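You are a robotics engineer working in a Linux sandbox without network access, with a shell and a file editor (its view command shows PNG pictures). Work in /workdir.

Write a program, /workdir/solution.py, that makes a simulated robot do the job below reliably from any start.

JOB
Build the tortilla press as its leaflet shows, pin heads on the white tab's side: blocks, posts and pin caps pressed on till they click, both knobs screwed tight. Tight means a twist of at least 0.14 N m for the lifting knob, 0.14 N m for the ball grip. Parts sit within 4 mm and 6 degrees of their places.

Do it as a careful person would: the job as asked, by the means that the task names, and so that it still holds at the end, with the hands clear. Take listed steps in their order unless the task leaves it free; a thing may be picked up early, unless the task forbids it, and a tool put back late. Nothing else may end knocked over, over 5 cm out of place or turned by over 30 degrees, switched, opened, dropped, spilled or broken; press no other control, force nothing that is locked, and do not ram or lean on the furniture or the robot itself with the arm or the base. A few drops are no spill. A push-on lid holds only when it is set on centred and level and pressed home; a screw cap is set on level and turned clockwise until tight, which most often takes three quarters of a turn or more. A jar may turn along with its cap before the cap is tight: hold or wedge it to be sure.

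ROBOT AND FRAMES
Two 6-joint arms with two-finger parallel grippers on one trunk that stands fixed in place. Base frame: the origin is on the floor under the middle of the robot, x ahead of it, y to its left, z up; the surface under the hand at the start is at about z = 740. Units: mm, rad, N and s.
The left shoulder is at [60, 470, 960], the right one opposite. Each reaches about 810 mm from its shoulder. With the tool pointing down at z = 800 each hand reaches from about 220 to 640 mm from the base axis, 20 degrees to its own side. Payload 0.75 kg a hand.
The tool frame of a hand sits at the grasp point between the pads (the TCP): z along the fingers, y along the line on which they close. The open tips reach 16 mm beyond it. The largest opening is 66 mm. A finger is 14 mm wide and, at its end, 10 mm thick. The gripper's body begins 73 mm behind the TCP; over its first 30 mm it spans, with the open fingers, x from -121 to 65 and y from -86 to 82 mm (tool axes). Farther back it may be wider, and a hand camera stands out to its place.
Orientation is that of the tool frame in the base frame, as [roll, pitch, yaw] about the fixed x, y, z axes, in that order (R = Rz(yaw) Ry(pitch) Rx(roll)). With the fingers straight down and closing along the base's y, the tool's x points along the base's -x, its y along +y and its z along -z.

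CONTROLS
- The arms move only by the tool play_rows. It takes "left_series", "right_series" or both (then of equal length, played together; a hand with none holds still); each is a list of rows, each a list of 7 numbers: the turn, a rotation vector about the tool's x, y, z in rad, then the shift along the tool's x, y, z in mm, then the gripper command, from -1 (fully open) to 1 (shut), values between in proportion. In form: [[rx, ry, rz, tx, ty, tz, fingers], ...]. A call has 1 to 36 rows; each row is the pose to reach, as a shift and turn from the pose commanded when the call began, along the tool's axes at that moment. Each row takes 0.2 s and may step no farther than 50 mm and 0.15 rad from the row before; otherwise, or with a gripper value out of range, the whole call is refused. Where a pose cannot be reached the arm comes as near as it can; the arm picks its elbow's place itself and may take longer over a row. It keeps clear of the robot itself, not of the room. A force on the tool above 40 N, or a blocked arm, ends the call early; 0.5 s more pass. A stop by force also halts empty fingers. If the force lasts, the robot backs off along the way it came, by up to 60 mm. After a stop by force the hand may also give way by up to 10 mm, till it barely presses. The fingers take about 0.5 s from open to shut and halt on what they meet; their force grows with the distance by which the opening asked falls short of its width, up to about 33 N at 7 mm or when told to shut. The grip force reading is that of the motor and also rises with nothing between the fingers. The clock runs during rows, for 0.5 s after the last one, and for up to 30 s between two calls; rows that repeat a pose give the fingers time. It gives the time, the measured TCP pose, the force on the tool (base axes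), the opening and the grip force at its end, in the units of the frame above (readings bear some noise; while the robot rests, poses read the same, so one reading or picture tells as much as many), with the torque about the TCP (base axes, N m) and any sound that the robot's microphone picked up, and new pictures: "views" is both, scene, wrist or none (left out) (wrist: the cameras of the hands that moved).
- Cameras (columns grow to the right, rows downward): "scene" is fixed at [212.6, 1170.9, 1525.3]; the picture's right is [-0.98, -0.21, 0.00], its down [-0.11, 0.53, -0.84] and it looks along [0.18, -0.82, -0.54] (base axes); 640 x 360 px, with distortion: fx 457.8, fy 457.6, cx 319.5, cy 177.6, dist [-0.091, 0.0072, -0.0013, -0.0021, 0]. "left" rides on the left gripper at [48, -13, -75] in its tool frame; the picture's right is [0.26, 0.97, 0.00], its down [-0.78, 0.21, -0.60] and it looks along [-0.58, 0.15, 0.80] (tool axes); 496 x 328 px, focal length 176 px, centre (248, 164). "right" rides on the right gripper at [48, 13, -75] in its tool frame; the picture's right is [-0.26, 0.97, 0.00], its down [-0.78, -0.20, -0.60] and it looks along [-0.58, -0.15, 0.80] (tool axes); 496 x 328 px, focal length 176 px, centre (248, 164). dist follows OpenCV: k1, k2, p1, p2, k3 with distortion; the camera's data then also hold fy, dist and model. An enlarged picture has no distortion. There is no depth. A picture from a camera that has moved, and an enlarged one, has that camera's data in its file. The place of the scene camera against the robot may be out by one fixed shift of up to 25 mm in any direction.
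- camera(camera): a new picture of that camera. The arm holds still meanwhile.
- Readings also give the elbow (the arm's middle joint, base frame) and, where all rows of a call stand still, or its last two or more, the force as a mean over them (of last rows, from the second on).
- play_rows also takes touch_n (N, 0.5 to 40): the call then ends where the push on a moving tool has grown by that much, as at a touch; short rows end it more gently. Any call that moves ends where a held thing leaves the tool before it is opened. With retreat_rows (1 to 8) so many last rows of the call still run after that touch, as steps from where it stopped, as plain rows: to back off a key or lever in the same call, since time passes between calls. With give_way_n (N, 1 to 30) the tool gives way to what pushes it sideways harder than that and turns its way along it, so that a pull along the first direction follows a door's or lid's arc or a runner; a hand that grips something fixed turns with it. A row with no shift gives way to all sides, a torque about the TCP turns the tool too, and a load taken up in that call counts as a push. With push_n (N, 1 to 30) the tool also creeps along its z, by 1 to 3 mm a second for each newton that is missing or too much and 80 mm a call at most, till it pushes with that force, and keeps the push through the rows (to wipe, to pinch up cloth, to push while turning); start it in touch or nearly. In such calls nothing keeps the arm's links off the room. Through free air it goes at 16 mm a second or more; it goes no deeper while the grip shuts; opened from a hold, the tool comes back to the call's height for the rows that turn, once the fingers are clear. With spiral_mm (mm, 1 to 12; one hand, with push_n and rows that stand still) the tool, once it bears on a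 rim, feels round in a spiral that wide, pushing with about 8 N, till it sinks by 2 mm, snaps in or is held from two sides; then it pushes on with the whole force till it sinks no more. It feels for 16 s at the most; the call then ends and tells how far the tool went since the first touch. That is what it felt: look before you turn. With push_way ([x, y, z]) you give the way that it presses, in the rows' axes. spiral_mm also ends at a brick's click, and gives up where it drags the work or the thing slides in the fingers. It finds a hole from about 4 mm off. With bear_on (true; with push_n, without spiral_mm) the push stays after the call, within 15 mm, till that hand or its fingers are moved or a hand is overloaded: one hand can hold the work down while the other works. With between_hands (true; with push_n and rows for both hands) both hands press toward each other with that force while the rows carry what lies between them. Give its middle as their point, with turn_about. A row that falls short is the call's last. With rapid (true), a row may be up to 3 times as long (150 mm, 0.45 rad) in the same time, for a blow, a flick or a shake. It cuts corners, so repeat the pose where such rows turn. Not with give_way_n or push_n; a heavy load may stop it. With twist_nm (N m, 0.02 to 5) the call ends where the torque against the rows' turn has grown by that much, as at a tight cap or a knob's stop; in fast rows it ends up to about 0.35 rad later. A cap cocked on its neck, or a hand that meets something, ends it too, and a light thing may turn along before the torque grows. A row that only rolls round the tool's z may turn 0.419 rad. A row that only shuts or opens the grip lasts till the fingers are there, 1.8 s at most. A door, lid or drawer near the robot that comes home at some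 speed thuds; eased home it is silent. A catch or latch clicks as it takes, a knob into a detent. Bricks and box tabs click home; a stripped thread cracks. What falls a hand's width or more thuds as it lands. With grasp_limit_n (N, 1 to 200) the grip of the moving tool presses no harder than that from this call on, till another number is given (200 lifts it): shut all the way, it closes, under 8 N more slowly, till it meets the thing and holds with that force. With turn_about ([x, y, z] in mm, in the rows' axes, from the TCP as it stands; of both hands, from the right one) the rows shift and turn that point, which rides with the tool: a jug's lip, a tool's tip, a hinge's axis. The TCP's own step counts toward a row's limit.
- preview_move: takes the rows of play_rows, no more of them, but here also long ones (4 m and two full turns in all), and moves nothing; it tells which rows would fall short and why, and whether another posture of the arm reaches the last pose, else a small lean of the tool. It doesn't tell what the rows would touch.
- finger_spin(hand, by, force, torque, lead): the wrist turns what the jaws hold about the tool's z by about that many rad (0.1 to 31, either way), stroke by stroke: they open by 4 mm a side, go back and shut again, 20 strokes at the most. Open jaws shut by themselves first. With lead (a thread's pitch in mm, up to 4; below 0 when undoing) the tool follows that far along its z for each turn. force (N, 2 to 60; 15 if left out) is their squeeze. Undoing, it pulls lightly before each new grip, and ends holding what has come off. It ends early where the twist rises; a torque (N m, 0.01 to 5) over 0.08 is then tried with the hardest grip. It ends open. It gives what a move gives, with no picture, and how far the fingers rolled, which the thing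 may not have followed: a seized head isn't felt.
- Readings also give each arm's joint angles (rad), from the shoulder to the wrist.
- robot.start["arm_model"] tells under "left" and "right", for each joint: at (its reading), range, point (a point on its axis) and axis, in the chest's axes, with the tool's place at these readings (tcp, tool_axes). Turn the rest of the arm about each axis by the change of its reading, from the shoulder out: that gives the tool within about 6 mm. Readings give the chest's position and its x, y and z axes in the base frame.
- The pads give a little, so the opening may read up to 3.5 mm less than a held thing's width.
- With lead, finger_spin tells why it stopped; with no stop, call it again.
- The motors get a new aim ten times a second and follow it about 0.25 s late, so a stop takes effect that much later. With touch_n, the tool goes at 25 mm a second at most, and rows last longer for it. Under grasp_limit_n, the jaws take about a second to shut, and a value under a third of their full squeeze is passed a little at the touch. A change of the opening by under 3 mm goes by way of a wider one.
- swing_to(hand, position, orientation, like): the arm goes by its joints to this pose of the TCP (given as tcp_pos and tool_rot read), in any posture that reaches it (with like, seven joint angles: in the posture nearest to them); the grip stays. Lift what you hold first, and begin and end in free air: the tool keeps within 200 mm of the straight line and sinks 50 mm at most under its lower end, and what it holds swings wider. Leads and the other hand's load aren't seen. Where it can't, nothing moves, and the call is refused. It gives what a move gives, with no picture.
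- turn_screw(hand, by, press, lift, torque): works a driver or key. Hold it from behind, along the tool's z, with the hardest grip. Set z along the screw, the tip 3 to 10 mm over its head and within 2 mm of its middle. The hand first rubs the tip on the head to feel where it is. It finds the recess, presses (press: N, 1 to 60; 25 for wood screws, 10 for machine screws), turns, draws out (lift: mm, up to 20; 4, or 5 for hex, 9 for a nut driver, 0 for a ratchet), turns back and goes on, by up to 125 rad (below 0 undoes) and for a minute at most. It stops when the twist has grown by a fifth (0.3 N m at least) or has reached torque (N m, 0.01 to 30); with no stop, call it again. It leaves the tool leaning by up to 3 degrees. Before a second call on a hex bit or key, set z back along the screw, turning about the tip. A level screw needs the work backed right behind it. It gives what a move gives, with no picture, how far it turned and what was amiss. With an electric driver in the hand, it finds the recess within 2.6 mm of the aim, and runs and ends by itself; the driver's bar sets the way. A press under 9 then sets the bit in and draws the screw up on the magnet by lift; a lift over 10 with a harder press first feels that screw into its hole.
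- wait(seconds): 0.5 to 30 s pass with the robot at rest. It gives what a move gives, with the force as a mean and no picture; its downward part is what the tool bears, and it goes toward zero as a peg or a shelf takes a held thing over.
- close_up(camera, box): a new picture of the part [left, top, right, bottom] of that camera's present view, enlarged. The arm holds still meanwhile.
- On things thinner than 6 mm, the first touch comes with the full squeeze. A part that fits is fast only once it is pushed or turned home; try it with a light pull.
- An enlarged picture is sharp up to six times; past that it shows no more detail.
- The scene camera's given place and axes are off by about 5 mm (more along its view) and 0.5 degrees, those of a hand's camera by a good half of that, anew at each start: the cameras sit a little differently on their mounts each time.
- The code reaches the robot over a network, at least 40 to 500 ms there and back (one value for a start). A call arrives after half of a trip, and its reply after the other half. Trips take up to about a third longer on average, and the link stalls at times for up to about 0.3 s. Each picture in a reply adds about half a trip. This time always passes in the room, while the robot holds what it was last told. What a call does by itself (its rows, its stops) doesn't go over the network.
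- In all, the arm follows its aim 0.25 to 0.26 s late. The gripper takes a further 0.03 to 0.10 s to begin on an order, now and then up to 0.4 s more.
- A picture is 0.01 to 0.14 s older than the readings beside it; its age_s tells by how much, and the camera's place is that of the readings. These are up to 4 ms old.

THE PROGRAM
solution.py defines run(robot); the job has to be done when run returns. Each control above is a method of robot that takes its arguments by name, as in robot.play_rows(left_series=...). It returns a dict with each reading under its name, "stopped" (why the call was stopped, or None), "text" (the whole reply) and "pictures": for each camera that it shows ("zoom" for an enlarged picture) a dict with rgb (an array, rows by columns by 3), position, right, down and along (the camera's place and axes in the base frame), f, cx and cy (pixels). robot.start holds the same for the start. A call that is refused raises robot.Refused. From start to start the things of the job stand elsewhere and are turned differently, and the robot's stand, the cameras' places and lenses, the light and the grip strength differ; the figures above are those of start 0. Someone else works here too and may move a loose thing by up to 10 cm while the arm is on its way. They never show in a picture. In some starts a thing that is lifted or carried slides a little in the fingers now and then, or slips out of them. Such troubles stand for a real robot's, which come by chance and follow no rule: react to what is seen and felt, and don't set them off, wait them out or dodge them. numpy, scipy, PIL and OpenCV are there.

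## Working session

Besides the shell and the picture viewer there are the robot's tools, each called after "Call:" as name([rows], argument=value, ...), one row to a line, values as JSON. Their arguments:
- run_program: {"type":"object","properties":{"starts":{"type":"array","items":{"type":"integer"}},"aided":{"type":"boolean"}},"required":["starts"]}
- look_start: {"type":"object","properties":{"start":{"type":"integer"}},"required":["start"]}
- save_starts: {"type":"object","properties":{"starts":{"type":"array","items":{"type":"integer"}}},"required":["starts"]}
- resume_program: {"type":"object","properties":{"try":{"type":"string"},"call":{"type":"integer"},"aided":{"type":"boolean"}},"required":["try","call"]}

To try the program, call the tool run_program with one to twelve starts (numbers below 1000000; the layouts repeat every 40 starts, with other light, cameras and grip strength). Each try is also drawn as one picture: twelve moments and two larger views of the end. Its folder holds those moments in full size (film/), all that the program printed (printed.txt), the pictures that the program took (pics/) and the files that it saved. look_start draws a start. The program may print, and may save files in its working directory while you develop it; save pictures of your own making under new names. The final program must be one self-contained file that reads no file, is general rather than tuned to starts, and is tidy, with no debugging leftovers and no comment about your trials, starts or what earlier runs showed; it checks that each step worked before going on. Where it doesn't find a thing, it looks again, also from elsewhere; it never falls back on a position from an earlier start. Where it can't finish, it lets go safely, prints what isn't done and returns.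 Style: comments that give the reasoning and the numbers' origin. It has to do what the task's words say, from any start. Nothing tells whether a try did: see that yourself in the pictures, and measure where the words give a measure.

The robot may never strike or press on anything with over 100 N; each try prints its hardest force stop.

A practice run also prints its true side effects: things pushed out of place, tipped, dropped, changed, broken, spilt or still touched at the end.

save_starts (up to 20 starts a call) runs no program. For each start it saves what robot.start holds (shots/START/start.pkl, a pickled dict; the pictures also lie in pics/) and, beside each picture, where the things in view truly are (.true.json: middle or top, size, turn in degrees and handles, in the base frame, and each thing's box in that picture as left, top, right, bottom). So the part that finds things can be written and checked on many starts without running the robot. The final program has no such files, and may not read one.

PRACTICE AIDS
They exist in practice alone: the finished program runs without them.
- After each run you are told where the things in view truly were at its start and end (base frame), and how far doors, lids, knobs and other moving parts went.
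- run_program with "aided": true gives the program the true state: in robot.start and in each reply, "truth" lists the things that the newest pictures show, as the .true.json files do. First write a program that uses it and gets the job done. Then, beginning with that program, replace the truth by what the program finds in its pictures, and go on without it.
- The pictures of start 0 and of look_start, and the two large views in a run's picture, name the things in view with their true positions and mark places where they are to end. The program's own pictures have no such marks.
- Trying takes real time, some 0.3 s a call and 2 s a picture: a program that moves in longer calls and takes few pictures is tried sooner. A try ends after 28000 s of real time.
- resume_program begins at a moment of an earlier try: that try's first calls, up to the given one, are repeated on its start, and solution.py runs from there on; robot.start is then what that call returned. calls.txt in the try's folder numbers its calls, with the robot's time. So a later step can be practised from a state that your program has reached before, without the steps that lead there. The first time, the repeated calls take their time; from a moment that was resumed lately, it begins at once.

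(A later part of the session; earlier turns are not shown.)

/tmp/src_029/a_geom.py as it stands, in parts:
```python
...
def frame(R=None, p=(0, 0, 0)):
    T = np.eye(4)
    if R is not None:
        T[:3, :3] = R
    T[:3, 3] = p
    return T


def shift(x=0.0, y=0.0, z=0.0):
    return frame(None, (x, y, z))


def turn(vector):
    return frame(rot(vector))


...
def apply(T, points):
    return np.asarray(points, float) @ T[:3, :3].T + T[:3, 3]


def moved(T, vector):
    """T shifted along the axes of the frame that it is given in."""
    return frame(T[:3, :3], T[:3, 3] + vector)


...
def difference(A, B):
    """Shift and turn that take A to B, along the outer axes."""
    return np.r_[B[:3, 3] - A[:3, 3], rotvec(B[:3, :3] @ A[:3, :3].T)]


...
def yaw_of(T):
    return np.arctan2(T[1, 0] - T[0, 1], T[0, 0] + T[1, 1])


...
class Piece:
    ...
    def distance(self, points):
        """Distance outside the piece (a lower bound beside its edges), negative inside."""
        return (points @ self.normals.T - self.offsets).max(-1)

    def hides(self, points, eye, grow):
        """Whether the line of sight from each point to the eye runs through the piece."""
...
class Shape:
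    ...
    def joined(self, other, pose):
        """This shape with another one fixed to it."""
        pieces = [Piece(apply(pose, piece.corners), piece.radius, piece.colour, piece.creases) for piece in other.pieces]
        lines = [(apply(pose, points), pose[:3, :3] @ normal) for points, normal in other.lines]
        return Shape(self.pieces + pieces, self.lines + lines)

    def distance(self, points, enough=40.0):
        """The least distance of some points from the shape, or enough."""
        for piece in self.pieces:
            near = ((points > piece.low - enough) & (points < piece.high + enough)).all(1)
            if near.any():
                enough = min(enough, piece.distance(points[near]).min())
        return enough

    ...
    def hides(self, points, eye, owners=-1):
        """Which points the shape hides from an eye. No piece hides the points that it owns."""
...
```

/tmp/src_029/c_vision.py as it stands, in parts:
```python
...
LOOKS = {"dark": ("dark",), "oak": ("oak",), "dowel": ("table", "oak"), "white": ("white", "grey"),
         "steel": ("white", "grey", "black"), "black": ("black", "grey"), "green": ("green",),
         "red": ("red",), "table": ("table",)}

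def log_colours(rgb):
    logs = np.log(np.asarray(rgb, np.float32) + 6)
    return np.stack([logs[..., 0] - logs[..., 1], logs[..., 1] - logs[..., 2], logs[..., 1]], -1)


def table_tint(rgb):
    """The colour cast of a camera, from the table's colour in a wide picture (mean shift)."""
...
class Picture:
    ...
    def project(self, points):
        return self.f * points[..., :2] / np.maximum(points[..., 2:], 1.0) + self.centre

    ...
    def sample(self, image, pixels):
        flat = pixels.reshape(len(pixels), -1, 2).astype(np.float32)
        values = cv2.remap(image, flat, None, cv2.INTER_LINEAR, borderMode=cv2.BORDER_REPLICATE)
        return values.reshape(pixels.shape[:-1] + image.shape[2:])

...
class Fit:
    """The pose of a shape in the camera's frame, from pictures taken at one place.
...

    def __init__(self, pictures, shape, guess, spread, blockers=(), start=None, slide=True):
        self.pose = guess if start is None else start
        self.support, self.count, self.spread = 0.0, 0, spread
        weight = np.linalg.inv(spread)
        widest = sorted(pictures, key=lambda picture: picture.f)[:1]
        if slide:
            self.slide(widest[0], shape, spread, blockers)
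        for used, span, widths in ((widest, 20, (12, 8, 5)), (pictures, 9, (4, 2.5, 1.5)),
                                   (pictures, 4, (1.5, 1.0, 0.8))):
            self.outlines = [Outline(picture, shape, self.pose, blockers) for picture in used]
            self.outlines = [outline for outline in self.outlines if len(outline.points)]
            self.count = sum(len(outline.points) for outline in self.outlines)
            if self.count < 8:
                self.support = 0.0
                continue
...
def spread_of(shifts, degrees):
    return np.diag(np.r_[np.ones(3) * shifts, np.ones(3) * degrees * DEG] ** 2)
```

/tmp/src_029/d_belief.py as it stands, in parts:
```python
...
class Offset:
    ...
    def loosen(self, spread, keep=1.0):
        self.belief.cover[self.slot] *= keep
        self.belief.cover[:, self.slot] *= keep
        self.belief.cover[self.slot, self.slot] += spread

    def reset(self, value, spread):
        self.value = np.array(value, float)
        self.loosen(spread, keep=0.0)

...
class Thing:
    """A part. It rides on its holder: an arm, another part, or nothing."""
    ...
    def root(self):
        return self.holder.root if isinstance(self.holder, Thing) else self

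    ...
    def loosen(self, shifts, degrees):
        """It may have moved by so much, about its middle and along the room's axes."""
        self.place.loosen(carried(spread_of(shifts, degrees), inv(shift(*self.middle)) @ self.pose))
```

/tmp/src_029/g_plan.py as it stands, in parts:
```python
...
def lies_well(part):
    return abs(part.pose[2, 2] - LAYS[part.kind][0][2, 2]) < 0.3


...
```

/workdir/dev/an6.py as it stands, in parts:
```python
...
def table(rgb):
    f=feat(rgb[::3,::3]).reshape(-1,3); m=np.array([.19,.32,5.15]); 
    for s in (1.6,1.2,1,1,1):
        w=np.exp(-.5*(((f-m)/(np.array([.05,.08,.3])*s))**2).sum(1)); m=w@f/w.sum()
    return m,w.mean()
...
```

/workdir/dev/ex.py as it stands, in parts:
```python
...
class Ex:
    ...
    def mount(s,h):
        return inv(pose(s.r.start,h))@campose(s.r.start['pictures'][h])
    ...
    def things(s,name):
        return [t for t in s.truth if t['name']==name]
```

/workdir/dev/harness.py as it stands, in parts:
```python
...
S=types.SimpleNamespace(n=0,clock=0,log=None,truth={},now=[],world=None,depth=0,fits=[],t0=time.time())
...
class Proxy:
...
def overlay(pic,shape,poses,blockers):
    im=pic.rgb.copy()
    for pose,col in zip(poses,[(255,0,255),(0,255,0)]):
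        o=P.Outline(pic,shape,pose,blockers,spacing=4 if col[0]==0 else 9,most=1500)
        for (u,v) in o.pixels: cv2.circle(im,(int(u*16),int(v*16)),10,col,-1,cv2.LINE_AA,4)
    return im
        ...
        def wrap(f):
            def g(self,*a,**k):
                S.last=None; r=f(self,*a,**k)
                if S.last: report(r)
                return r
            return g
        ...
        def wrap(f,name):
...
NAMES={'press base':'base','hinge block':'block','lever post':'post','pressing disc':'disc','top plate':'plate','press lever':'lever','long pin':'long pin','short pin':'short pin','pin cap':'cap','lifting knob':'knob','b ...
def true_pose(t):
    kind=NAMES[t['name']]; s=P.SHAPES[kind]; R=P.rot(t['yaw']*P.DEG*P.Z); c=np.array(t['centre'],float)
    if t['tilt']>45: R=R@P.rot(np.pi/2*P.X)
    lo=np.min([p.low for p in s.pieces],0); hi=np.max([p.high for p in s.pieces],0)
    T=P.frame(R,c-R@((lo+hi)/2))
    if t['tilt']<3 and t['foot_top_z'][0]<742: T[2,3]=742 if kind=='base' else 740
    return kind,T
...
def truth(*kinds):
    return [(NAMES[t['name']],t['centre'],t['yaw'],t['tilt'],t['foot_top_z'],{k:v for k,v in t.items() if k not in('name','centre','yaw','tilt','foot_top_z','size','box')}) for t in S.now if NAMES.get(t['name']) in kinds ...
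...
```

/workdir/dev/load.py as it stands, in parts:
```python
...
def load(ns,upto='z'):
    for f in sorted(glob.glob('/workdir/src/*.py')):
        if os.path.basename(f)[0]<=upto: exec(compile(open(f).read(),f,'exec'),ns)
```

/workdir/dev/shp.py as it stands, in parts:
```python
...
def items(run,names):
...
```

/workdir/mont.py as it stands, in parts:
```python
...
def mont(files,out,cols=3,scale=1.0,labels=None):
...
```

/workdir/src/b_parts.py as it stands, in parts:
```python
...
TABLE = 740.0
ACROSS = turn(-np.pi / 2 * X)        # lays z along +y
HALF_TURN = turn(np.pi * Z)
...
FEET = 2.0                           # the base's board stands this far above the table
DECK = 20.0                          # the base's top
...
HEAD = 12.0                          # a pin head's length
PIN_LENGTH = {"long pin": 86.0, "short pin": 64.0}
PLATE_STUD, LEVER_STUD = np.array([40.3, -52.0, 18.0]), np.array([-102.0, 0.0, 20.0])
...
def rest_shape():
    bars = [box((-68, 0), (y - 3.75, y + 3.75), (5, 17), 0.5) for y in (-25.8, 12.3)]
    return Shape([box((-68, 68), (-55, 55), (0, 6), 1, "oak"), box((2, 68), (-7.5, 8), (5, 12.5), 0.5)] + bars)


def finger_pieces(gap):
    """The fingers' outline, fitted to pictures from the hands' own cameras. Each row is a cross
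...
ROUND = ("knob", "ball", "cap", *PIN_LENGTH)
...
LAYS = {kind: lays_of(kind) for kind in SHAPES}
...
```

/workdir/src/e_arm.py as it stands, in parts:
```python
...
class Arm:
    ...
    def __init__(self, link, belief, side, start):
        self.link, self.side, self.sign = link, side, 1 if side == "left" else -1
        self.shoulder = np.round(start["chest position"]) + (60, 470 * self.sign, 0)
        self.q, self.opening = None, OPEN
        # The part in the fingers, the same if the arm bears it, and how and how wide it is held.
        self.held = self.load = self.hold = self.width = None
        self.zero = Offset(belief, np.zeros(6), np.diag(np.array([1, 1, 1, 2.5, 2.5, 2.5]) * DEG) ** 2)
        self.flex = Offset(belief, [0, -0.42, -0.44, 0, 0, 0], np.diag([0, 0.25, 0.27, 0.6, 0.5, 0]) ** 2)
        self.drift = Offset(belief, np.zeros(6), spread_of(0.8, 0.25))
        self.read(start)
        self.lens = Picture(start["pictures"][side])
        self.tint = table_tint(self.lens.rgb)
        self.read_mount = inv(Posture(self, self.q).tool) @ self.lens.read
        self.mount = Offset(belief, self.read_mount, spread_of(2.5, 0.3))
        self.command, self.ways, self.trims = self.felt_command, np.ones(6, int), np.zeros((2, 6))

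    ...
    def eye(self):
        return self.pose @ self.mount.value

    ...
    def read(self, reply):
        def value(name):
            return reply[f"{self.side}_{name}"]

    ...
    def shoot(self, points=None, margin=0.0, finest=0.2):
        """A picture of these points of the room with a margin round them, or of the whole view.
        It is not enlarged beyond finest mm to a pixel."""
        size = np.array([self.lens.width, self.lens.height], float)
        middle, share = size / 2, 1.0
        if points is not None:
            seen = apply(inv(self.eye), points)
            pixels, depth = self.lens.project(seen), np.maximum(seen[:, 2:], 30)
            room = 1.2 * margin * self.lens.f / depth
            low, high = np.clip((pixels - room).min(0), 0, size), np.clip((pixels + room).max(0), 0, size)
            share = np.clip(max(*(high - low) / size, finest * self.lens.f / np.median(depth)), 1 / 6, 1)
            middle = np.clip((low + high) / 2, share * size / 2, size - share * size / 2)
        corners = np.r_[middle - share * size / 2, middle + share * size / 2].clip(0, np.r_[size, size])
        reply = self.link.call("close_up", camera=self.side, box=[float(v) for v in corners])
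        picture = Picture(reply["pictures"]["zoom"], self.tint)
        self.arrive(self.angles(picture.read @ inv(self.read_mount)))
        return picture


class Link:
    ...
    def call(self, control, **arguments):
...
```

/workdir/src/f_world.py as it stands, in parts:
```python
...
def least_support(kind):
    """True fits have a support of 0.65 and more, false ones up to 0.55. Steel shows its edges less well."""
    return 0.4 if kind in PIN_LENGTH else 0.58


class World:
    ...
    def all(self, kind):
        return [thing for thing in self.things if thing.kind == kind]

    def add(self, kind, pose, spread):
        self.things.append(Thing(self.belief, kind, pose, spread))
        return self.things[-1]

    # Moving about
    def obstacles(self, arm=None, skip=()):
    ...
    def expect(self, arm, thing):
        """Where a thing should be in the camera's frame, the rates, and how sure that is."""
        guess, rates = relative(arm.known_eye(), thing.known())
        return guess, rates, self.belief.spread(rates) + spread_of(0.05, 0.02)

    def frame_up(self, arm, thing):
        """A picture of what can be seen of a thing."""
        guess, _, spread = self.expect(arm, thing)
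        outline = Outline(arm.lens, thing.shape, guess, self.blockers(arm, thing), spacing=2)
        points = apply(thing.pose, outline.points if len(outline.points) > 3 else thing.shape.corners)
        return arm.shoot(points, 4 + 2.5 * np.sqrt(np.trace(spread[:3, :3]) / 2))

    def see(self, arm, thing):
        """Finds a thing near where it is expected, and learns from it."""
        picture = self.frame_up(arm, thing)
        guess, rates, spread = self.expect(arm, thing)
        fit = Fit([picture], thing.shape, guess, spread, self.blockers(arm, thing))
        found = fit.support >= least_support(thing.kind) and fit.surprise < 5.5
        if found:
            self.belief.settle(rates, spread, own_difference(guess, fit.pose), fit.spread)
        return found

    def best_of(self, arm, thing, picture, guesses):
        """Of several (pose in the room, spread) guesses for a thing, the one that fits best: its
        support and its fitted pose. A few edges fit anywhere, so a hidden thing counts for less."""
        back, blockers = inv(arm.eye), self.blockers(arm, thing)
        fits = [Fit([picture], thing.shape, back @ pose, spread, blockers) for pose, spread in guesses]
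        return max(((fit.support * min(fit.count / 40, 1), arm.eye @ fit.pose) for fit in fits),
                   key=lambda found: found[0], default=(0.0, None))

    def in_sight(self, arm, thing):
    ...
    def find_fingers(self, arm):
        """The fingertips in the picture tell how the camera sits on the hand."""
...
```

View /tmp/m.png

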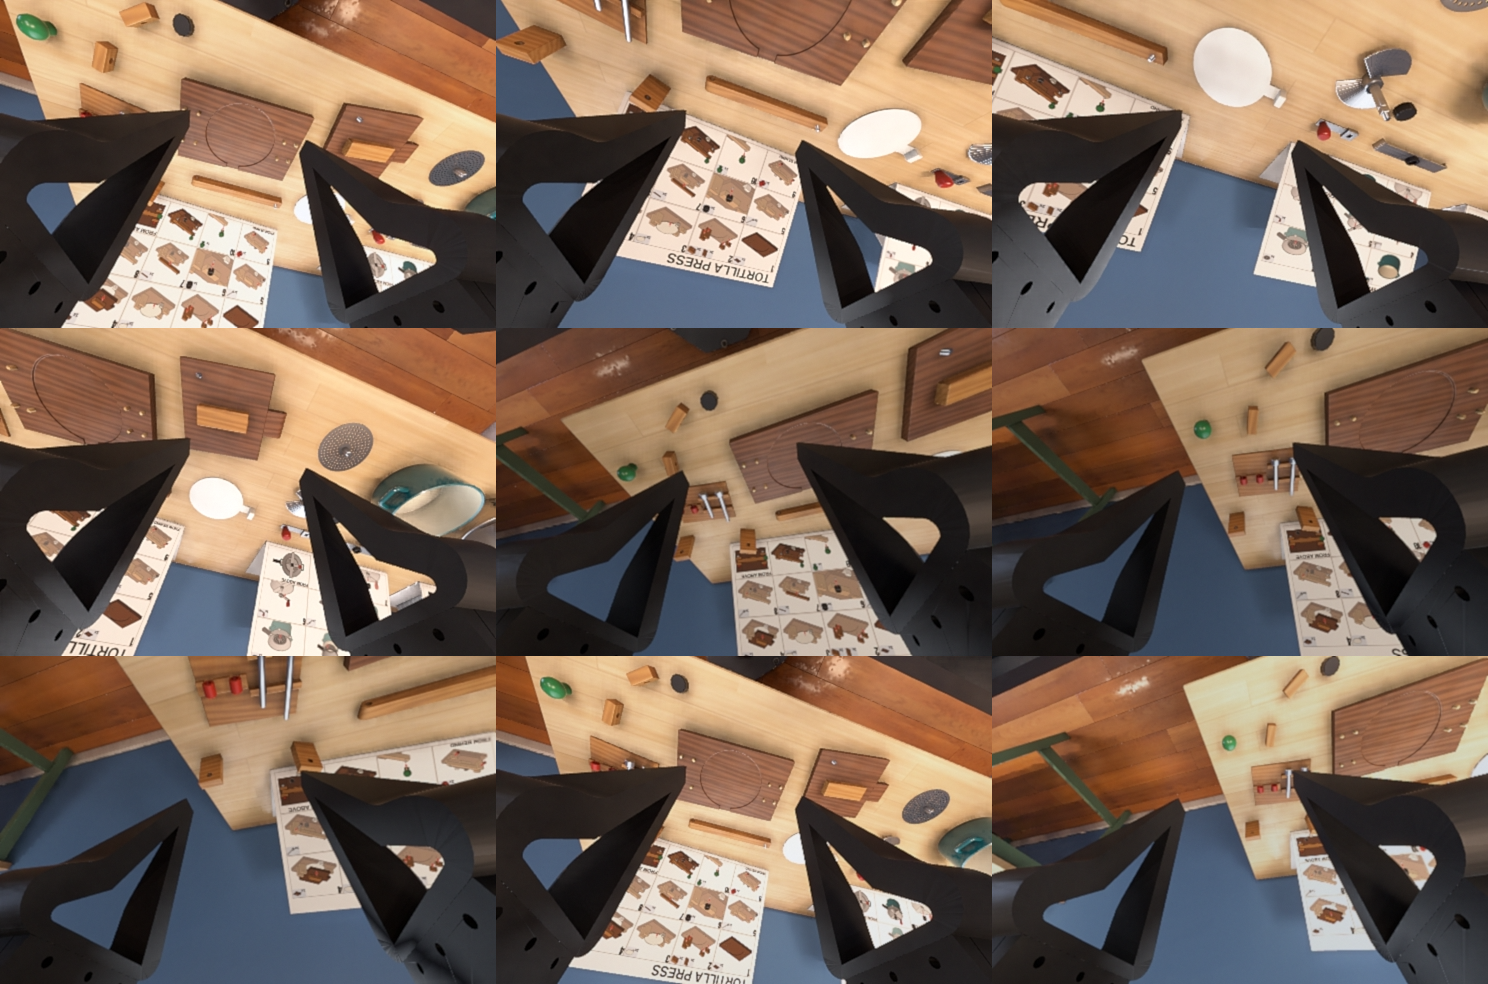

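```bash
cd /workdir/dev; cat > an36.py <<'E'
from harness import *
from prog import *
for s in (1,2,3,4,5,7,9,10):
    d=pickle.load(open(f'/workdir/runs/029_start{s}/survey.pkl','rb'))
    def mode(rgb):
        values, mode = log_colours(rgb[::3, ::3]).reshape(-1, 3), np.r_[TABLE_TINT, 5.1]
        for width in (1.6, 1.2, 1.0, 1.0, 1.0):
            weights = np.exp(-0.5 * (((values - mode) / (width * np.array([0.05, 0.08, 0.3]))) ** 2).sum(1))
            mode = weights @ values / (weights.sum() + 1e-9)
        return '%.2f %.2f %.2f'%tuple(mode)
    for side in ('left','right'):
        print(s,side[0],'start',mode(d['start']['pictures'][side]['rgb']),'| wide',' | '.join(mode(v['pics'][0]['rgb']) for v in d['views'] if v['side']==side), '|| tiles',' | '.join(mode(p['rgb']) for p in [v for v in d['views'] if v['side']==side][0]['pics'][2:4]))
E
python3 an36.py
```

```text
1 l start 0.20 0.25 5.07 | wide 0.19 0.24 5.16 | 0.19 0.24 5.00 | 0.19 0.25 5.14 | 0.19 0.25 5.23 || tiles 0.19 0.24 5.10 | 0.20 0.25 5.03
1 r start 0.15 0.20 5.35 | wide 0.19 0.23 5.02 | 0.18 0.22 5.02 | 0.17 0.21 5.12 || tiles 0.18 0.23 5.14 | 0.19 0.23 5.10
2 l start 0.19 0.32 5.07 | wide 0.20 0.32 5.15 | 0.18 0.31 5.17 | 0.18 0.30 5.20 | 0.20 0.32 5.15 || tiles 0.20 0.34 5.08 | 0.20 0.33 4.97
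2 r start 0.14 0.25 5.27 | wide 0.15 0.27 5.11 | 0.14 0.26 5.11 | 0.13 0.25 5.12 || tiles 0.15 0.28 5.12 | 0.15 0.28 5.02
3 l start 0.20 0.32 5.09 | wide 0.20 0.32 5.05 | 0.20 0.33 5.00 | 0.20 0.33 4.96 | 0.21 0.33 4.96 || tiles 0.21 0.34 4.89 | 0.21 0.33 4.89
3 r start 0.15 0.28 5.30 | wide 0.17 0.30 5.02 | 0.16 0.30 4.99 | 0.15 0.29 5.12 || tiles 0.17 0.31 5.06 | 0.17 0.31 5.04
4 l start 0.18 0.26 5.25 | wide 0.18 0.26 5.29 | 0.21 0.27 5.20 | 0.21 0.28 5.20 | 0.21 0.28 5.23 || tiles 0.21 0.29 5.13 | 0.21 0.28 5.19
4 r start 0.11 0.22 5.25 | wide 0.20 0.27 5.02 | 0.19 0.27 5.00 | 0.19 0.26 5.06 || tiles 0.19 0.28 5.14 | 0.19 0.27 5.21
5 l start 0.23 0.28 4.96 | wide 0.23 0.27 5.04 | 0.23 0.28 4.94 | 0.23 0.28 4.89 | 0.24 0.29 4.91 || tiles 0.25 0.30 4.94 | 0.24 0.29 4.89
5 r start 0.18 0.24 5.02 | wide 0.19 0.26 4.79 | 0.18 0.25 4.82 | 0.18 0.25 4.95 || tiles 0.19 0.27 4.86 | 0.19 0.27 4.81
7 l start 0.24 0.32 5.04 | wide 0.24 0.31 5.06 | 0.24 0.32 4.93 | 0.24 0.32 4.95 | 0.24 0.32 4.92 || tiles 0.25 0.34 4.89 | 0.25 0.33 4.91
7 r start 0.15 0.27 5.12 | wide 0.19 0.30 4.99 | 0.19 0.29 5.02 | 0.17 0.27 4.95 || tiles 0.19 0.30 5.01 | 0.19 0.30 5.01
9 l start 0.20 0.28 5.26 | wide 0.20 0.28 5.29 | 0.22 0.29 5.13 | 0.22 0.29 5.19 | 0.23 0.30 5.14 || tiles 0.21 0.30 5.10 | 0.22 0.29 5.22
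9 r start 0.16 0.27 5.34 | wide 0.19 0.29 5.02 | 0.18 0.28 4.99 | 0.19 0.28 5.10 || tiles 0.18 0.28 5.17 | 0.18 0.29 5.14
10 l start 0.17 0.26 5.10 | wide 0.17 0.25 5.15 | 0.17 0.25 5.05 | 0.17 0.26 5.16 | 0.18 0.26 5.00 || tiles 0.17 0.26 5.12 | 0.17 0.25 5.08
10 r start 0.21 0.28 5.14 | wide 0.22 0.28 5.10 | 0.22 0.29 5.05 | 0.21 0.28 5.10 || tiles 0.20 0.28 5.26 | 0.22 0.29 5.21
```

```bash
cd /workdir; cat > src/i_find.py <<'E'
# ----------------------------------------------------------------------------------------------
# Finding things anywhere on the table
# ----------------------------------------------------------------------------------------------
# The kit, from large to small: what is found hides its colours from the search for the next.
KIT = ["base", "plate", "disc", "rest", "lever", "post", "post", "block", "block", "ball", "knob"]
# The rest has a groove for each pin and a hollow for each cap.
ON_REST = [("long pin", (-51, -33, 18)), ("short pin", (-17, -33, 18)), ("cap", (17, -7.5, 17)), ("cap", (51, -7.5, 17))]
# Places that the cameras are aimed at, by arm. A picture shows a band of about 250 x 600 mm.
STATIONS = [(0, 385, 110), (0, 350, 380), (0, 570, 380), (0, 570, 110), (1, 385, 90), (1, 350, -110), (1, 570, -110)]


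class Ground:
    """The colours that a camera sees, drawn as a map of the table's plane with 1 mm to a cell.
    Beyond it lie the floor and the neighbouring kit."""
    CORNER, SIZE = np.array([250, -252]), (480, 756)

    def __init__(self, world, arm):
        self.eye, size = arm.eye[:3, 3], np.array([arm.lens.width, arm.lens.height])
        cells = np.stack(np.mgrid[:self.SIZE[0], :self.SIZE[1]], -1) + self.CORNER
        seen = apply(inv(arm.eye), np.dstack([cells, np.full(self.SIZE, TABLE)]))
        self.pictures = [arm.enlarge(np.array([left, 0]) * size, 0.5) for left in (0, 0.25, 0.5)]
        self.open, self.looks = np.zeros(self.SIZE, bool), {look: np.zeros(self.SIZE, np.float32) for look in LOOKS}
        for picture in self.pictures:
            pixels = picture.project(seen)
            inside = picture.inside(pixels) & (seen[..., 2] > 0)
            self.open |= inside
            for look, image in self.looks.items():
                image[inside] = picture.sample(picture.looks(look), pixels)[inside]
        # The fingers are grown by 4 mm, since their shape is only known well near the tips.
        coarse = apply(arm.mount.value, seen[::4, ::4].reshape(-1, 3))
        hidden = Shape(finger_pieces(arm.gap), margin=4).hides(coarse, arm.mount.value[:3, 3])
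        self.open &= ~np.kron(hidden.reshape(seen[::4, ::4].shape[:2]), np.ones((4, 4), bool))

    def shadows(self, shape, pose):
        """The outline of each piece on the map (as column, row) and its colour, the lowest first."""
        found = []
        for piece in shape.pieces:
            corners = apply(pose, piece.corners)
            flat = self.eye + (corners - self.eye) * (self.eye[2] - TABLE) / (self.eye[2] - corners[:, 2:])
            outline = cv2.convexHull(np.float32(flat[:, :2] - self.CORNER))[:, 0, ::-1]
            found.append((corners[:, 2].max(), outline, piece.radius, piece.colour or "steel"))
        return [entry[1:] for entry in sorted(found, key=lambda entry: entry[0])]

    def evidence(self, look, things):
        """From -1 to 1: how far each cell speaks for a new piece of that look. A part may have
        fallen onto the press, so that only takes away its own colours."""
        taken = np.uint8(~self.open)
        for thing in things:
            for outline, _, colour in self.shadows(thing.shape, thing.pose):
                if thing.root.kind != "base" or set(LOOKS[colour]) & set(LOOKS[look]) or look == "wood":
                    cv2.fillConvexPoly(taken, np.int32(outline), 1)
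        return (2 * self.looks[look] - 1) * (cv2.dilate(taken, np.ones((7, 7))) == 0)

    def stands(self, cell, lay, shape, things):
        """Where a thing stands whose middle shows at a cell: on the press's plate or deck, or on the table."""
        middle, sight = apply(lay, shape.middle), np.r_[cell + self.CORNER, TABLE] - self.eye
        for level in (FEET + DECK + 20, FEET + DECK, 0):
            point = self.eye + sight * (middle[2] + level - self.eye[2]) / sight[2]
            under = np.array([[*point[:2], TABLE + level - 3]])
            if not level or shape.reach < 120 and any(thing.shape.distance(apply(inv(thing.pose), under)) < 0 for thing in things
                                                      if thing.kind in ("base", "plate")):
                return point - middle

    def proposals(self, shape, lays, period, things):
        """Poses in which a shape covers its own colours and has others round it, with their scores
        (1.5 at best). Its outline is tried in all turns round the thickest patches of its colour."""
        cell = int(np.clip(shape.reach / 20, 1, 4))
        half, slack = int((1.6 * shape.reach + 8) / cell), int((0.4 * shape.reach + 10) / cell)
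        main, maps = shape.pieces[0].colour or "steel", {}
        for look in {piece.colour or "steel" for piece in shape.pieces}:
            small = cv2.resize(self.evidence(look, things), None, fx=1 / cell, fy=1 / cell, interpolation=cv2.INTER_AREA)
            maps[look] = np.pad(small, half + slack)
        heat = cv2.GaussianBlur(np.maximum(maps[main], 0), (0, 0), 0.4 * shape.reach / cell)
        heat, found = np.ascontiguousarray(heat[half + slack:-half - slack, half + slack:-half - slack]), []
        for _ in range(6):
            row, column = np.unravel_index(np.argmax(heat), heat.shape)
            if heat[row, column] < 0.04:
                break
            cv2.circle(heat, (int(column), int(row)), int(1.5 * slack), 0, -1)
            seed, size = cell * np.array([row, column]), 2 * (half + slack) + 1
            for lay in lays:
                place, tries = self.stands(seed, lay, shape, things), []
                upright = abs(lay[2, 2]) > 0.9
                for yaw in np.arange(0, period if upright else 2 * np.pi, min(10 / shape.reach, 0.3)):
                    pose = moved(turn(yaw * Z) @ lay, place)
                    score = sum(cv2.matchTemplate(maps[look][row:row + size, column:column + size], weights, cv2.TM_CCORR)
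                                for look, weights in self.template(shape, pose, seed, cell, half, main).items())
                    best = np.unravel_index(np.argmax(score), score.shape)
                    scale = 1 - (apply(pose, shape.middle)[2] - TABLE) / (self.eye[2] - TABLE)
                    tries.append((score[best], moved(pose, np.r_[scale * cell * (np.array(best) - slack), 0])))
                found.append(max(tries, key=lambda entry: entry[0]))
        return sorted(found, key=lambda entry: -entry[0])

    def template(self, shape, pose, seed, cell, half, main):
        """Weights by look: they add up to 1 inside the outline, and to -0.5 in a band round it."""
        labels, looks = np.zeros((2 * half + 1,) * 2, np.uint8), [None, main]
        for outline, radius, colour in self.shadows(shape, pose):
            looks += [colour] * (colour not in looks)
            outline = np.int32(16 * ((outline - seed[::-1]) / cell + half))
            cv2.fillConvexPoly(labels, outline, looks.index(colour), shift=4)
        band = (cv2.dilate(labels, np.ones((2 * (5 // cell) + 3,) * 2)) > 0) & (labels == 0)
        weights = {look: np.float32(labels == k) / np.count_nonzero(labels) for k, look in enumerate(looks) if k}
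        weights[main] -= np.float32(band / (2 * band.sum()))
        return weights


class Finder:
    def __init__(self, world):
        self.world = world
        self.missing = [Thing(world.belief, kind, np.eye(4), np.eye(6)) for kind in KIT]
        self.riders = [Thing(world.belief, kind, shift(*place) @ ACROSS, spread_of([0.7, 0.7, 1.5], [1.5, 1, 0.1]))
                       for kind, place in ON_REST]
        for part in self.riders:
            part.holder = self.missing[KIT.index("rest")]

    def outfit(self, thing):
        """A thing's shape with all that rides on it."""
        shape = thing.shape
        for part in self.riders:
            if part.root is thing:
                shape = shape.joined(part.shape, inv(thing.pose) @ part.pose)
        return shape

    def scan(self, arm, least=0.7, leaning=False):
        """Looks for all that is missing from where the hand is."""
        world, ground = self.world, Ground(self.world, arm)
        for thing in list(self.missing):
            shape = self.outfit(thing)
            period = 0.01 if thing.kind in ROUND else np.pi if thing.kind in ("block", "post") else 2 * np.pi
            proposals = ground.proposals(shape, LAYS[thing.kind], period, world.things)
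            proposals = [pose for score, pose in proposals if score > 0.5]
            for _ in range(3):
                if proposals and thing in self.missing:
                    near = [np.linalg.norm(apply(pose, shape.middle) - apply(proposals[0], shape.middle)) < shape.reach / 2
                            for pose in proposals]
                    self.confirm(arm, thing, shape, list(itertools.compress(proposals, near))[:4], least, leaning)
                    proposals = [pose for pose, same in zip(proposals, near) if not same]

    def confirm(self, arm, thing, shape, poses, least, leaning):
        """Takes a close look at one place, where a thing may lie in any of these poses. Colours
        hardly tell one end from the other, so the edges have to."""
        world, guesses = self.world, []
        middle = shift(*shape.middle)
        if thing.kind not in (*ROUND, "block", "post"):
            poses = [poses[0], poses[0] @ middle @ HALF_TURN @ inv(middle)]

        def put(pose, shifts):
            thing.place.reset(pose, 0 * np.eye(6))
            thing.loosen([shifts, shifts, 6 if leaning else 0.5], [10, 10, 6] if leaning else [0.3, 0.3, 5])

        for pose in poses:
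            put(pose, 4)
            guess, _, spread = world.expect(arm, thing)
            guesses.append((pose, spread))
        picture = arm.shoot(apply(poses[0], shape.corners), 14)
        support, k, pose = world.best_of(arm, thing, shape, picture, guesses)
        if support < least * least_support(thing.kind) / least_support("base"):
            return
        # It lies flat on what it lies on; what the picture says otherwise is an error of the arm.
        step = difference(poses[k] @ middle, pose @ middle)
        put(moved(frame(rot(step[5] * Z) @ poses[k][:3, :3], apply(poses[k], shape.middle)), step[:3] * [1, 1, 0]) @ inv(middle), 15)
        riders = [part for part in self.riders if part.root is thing]
        world.things += [thing] + riders
        if world.see(arm, thing, start=pose):
            self.missing.remove(thing)
            self.riders = [part for part in self.riders if part not in riders]
        else:
            del world.things[-1 - len(riders):]
E
python3 - <<'E'
def sub(p,*pairs):
    s=open(p).read()
    for a,b in pairs:
        assert s.count(a)==1,(p,a,s.count(a))
        s=s.replace(a,b)
    open(p,'w').write(s)
sub('/workdir/src/c_vision.py',('"red": ("red",), "table": ("table",)}','"red": ("red",), "wood": ("dark", "oak")}'))
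sub('/workdir/src/b_parts.py',('''    bars = [box((-68, 0), (y - 3.75, y + 3.75), (5, 17), 0.5) for y in (-25.8, 12.3)]
    return Shape([box((-68, 68), (-55, 55), (0, 6), 1, "oak"), box((2, 68), (-7.5, 8), (5, 12.5), 0.5)] + bars)''',
'''    bars = [box((-68, 0), (y - 3.75, y + 3.75), (5, 17), 0.5, "wood") for y in (-25.8, 12.3)]
    return Shape([box((-68, 68), (-55, 55), (0, 6), 1, "wood"), box((2, 68), (-7.5, 8), (5, 12.5), 0.5, "wood")] + bars)'''))
sub('/workdir/src/e_arm.py',('''        corners = np.r_[middle - share * size / 2, middle + share * size / 2].clip(0, np.r_[size, size])
        reply = self.link.call("close_up", camera=self.side, box=[float(v) for v in corners])
''','''        return self.enlarge(middle - share * size / 2, share)

    def enlarge(self, corner, share):
        size = np.array([self.lens.width, self.lens.height], float)
        corners = np.r_[corner, corner + share * size].clip(0, np.r_[size, size])
        reply = self.link.call("close_up", camera=self.side, box=[float(v) for v in corners])
'''),('        self.tint = table_tint(self.lens.rgb)\n','        self.tint = np.zeros(2)\n'))
sub('/workdir/src/f_world.py',
('''    def see(self, arm, thing):
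        """Finds a thing near where it is expected, and learns from it."""
        picture = self.frame_up(arm, thing)
        guess, rates, spread = self.expect(arm, thing)
        fit = Fit([picture], thing.shape, guess, spread, self.blockers(arm, thing))
''','''    def see(self, arm, thing, start=None):
        """Finds a thing near where it is expected, or near a start, and learns from it."""
        picture = self.frame_up(arm, thing, start)
        guess, rates, spread = self.expect(arm, thing)
        fit = Fit([picture], thing.shape, guess, spread, self.blockers(arm, thing), start if start is None else inv(arm.eye) @ start)
'''),
('''    def frame_up(self, arm, thing):
        """A picture of what can be seen of a thing."""
        guess, _, spread = self.expect(arm, thing)
''','''    def frame_up(self, arm, thing, start=None):
        """A picture of what can be seen of a thing."""
        guess, _, spread = self.expect(arm, thing)
        if start is not None:
            guess, spread = inv(arm.eye) @ start, spread_of(1, 1)
'''),('points = apply(thing.pose, outline.points if','points = apply(arm.eye @ guess, outline.points if'),
('''    def best_of(self, arm, thing, picture, guesses):
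        """Of several (pose in the room, spread) guesses for a thing, the one that fits best: its
        support and its fitted pose. A few edges fit anywhere, so a hidden thing counts for less."""
        back, blockers = inv(arm.eye), self.blockers(arm, thing)
        fits = [Fit([picture], thing.shape, back @ pose, spread, blockers) for pose, spread in guesses]
        return max(((fit.support * min(fit.count / 40, 1), arm.eye @ fit.pose) for fit in fits),
                   key=lambda found: found[0], default=(0.0, None))
''','''    def best_of(self, arm, thing, shape, picture, guesses):
        """Of several (pose in the room, spread) guesses for a thing, the one that fits best: its
        support, its index and its fitted pose. A few edges fit anywhere, so they count for less."""
        back, blockers = inv(arm.eye), self.blockers(arm, thing)
        fits = [Fit([picture], shape, back @ pose, spread, blockers) for pose, spread in guesses]
        supports = [fit.support * min(fit.count / 40, 1) * (fit.surprise < 5.5) for fit in fits]
        best = int(np.argmax(supports))
        return supports[best], best, arm.eye @ fits[best].pose
'''),('''    def add(self, kind, pose, spread):
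        self.things.append(Thing(self.belief, kind, pose, spread))
        return self.things[-1]

''',''))
sub('/workdir/src/c_vision.py',('blockers=(), start=None, slide=True):','blockers=(), start=None):'),('        if slide:\n','        if start is None:\n'))
E
cat dev/load.py; cat > dev/surv.py <<'E'
"""offline test of the finder on recorded surveys"""
from harness import *
import harness
from prog import *
class Fake:
    def __init__(s,d): s.start=d['start']; s.view=None; s.n=0
    def close_up(s,camera,box):
        s.n+=1; v=s.view; w=v['pics'][0]
        if 'big' not in v:
            big=cv2.resize(w['rgb'],None,fx=4,fy=4,interpolation=cv2.INTER_CUBIC)
            for k,p in enumerate(v['pics'][1:]): big[328*(k//4):328*(k//4+1),496*(k%4):496*(k%4+1)]=p['rgb']
            v['big']=big
        z=496/(box[2]-box[0]); k=z/4; big=v['big']
        if k<0.9: big=cv2.GaussianBlur(big,(0,0),0.4/k)
        M=np.array([[k,0,-box[0]*z+(k-1)/2],[0,k,-box[1]*z+(k-1)/2]])
        p=dict(w,rgb=cv2.warpAffine(big,M,(496,328),flags=cv2.INTER_LINEAR),f=w['f']*z,cx=(w['cx']-box[0])*z,cy=(w['cy']-box[1])*z)
        return dict(pictures=dict(zoom=p),text='')
bo=World.best_of
def best_of(self,arm,thing,shape,picture,guesses):
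    back, bl = inv(arm.eye), self.blockers(arm, thing)
    fits=[Fit([picture], shape, back @ p, s, bl) for p,s in guesses]; r=bo(self,arm,thing,shape,picture,guesses)
    if V: print('   confirm',thing.kind,r[2][:3,3].round(0),[(round(f.support,2),f.count,round(f.surprise,1)) for f in fits],S.scores)
    S.ims.append(overlay(picture,shape,[back@guesses[r[1]][0],back@r[2]],bl)); S.lab.append(f'{thing.kind} {r[0]:.2f}'); return r
World.best_of=best_of
pr=Ground.proposals
def proposals(self,*a):
    r=pr(self,*a); S.scores=np.array([x[0] for x in r[:5]]); S.ground=self; return r
Ground.proposals=proposals
V=os.environ.get('V')
for run in sys.argv[1:]:
    d=pickle.load(open(f'/workdir/runs/{run}/survey.pkl','rb')); R=Fake(d); w=S.world=World(R); F=Finder(w); S.ims=[]; S.lab=[]; t=time.time(); done=set(); truth={}
    for i in (0,3,2,1,4,5,6):
        v=R.view=d['views'][i]; arm=w.arms[v['side']=='right']
        for a in w.arms: a.read(v['reply'])
        for x in v['truth']: truth[x['name'],tuple(x['centre'])]=x
        if V: print('view',v['side'],v['target'])
        if arm not in done:
            arm.tint=table_tint(arm.shoot().rgb); ok=w.find_fingers(arm); done.add(arm)
            if not ok: print('fingers not found')
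            for b in w.all('base'):
                if not w.see(arm,b): print('base not seen by right')
        if F.missing: F.scan(arm)
    T=[true_pose(x) for x in truth.values() if x['name'] in NAMES and x['centre'][1]<500]; out=[]
    for th in w.things:
        c=[(np.linalg.norm(apply(p,th.shape.middle)-th.middle),p) for k,p in T if k==th.kind]
        if not c: out.append(f'{th.kind} ?'); continue
        e,p=min(c,key=lambda x:x[0]); a=wrap(yaw_of(th.pose)-yaw_of(p),np.pi if th.kind in('block','post') else 2*np.pi)/DEG
        if th.kind not in('cap','long pin','short pin'): out.append(f'{th.kind} {e:.0f}'+('' if th.kind in ROUND else f'/{a:.0f}')+('' if lies_well(th) else ' LAY'))
    print(run,'missing',[m.kind for m in F.missing],'|','; '.join(out),'| pics',R.n,f'cpu {time.time()-t:.0f}')
    sys.path.insert(0,'/workdir'); from mont import mont
    mont(S.ims[:24],'/tmp/m.png',6,0.6,S.lab)
E
cd dev; V=1 python3 surv.py 029_start4
```

```text
"""Loads the source sections into one namespace, as the built program has them."""
import glob,os
def source(upto='z'):
    return '\n\n'.join(open(f).read() for f in sorted(glob.glob('/workdir/src/*.py')) if os.path.basename(f)[0]<=upto)
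def load(ns,upto='z'):
    for f in sorted(glob.glob('/workdir/src/*.py')):
        if os.path.basename(f)[0]<=upto: exec(compile(open(f).read(),f,'exec'),ns)
view left (350, 110)Traceback (most recent call last):
  File "/workdir/dev/surv.py", line 42, in <module>
    if F.missing: F.scan(arm)
                  ~~~~~~^^^^^
  File "/workdir/src/i_find.py", line 130, in scan
    proposals = ground.proposals(shape, LAYS[thing.kind], period, world.things)
  File "/workdir/dev/surv.py", line 27, in proposals
    r=pr(self,*a); S.scores=np.array([x[0] for x in r[:5]]); S.ground=self; return r
  File "/workdir/src/i_find.py", line 86, in proposals
    score = sum(cv2.matchTemplate(maps[look][row:row + size, column:column + size], weights, cv2.TM_CCORR)
                for look, weights in self.template(shape, pose, seed, cell, half, main).items())
  File "/workdir/src/i_find.py", line 86, in <genexpr>
    score = sum(cv2.matchTemplate(maps[look][row:row + size, column:column + size], weights, cv2.TM_CCORR)
                ~~~~~~~~~~~~~~~~~^^^^^^^^^^^^^^^^^^^^^^^^^^^^^^^^^^^^^^^^^^^^^^^^^^^^^^^^^^^^^^^^^^^^^^^^^
cv2.error: OpenCV(4.12.0) /io/opencv/modules/imgproc/src/templmatch.cpp:1168: error: (-215:Assertion failed) (depth == CV_8U || depth == CV_32F) && type == _templ.type() && _img.dims() <= 2 in function 'matchTemplate'
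```

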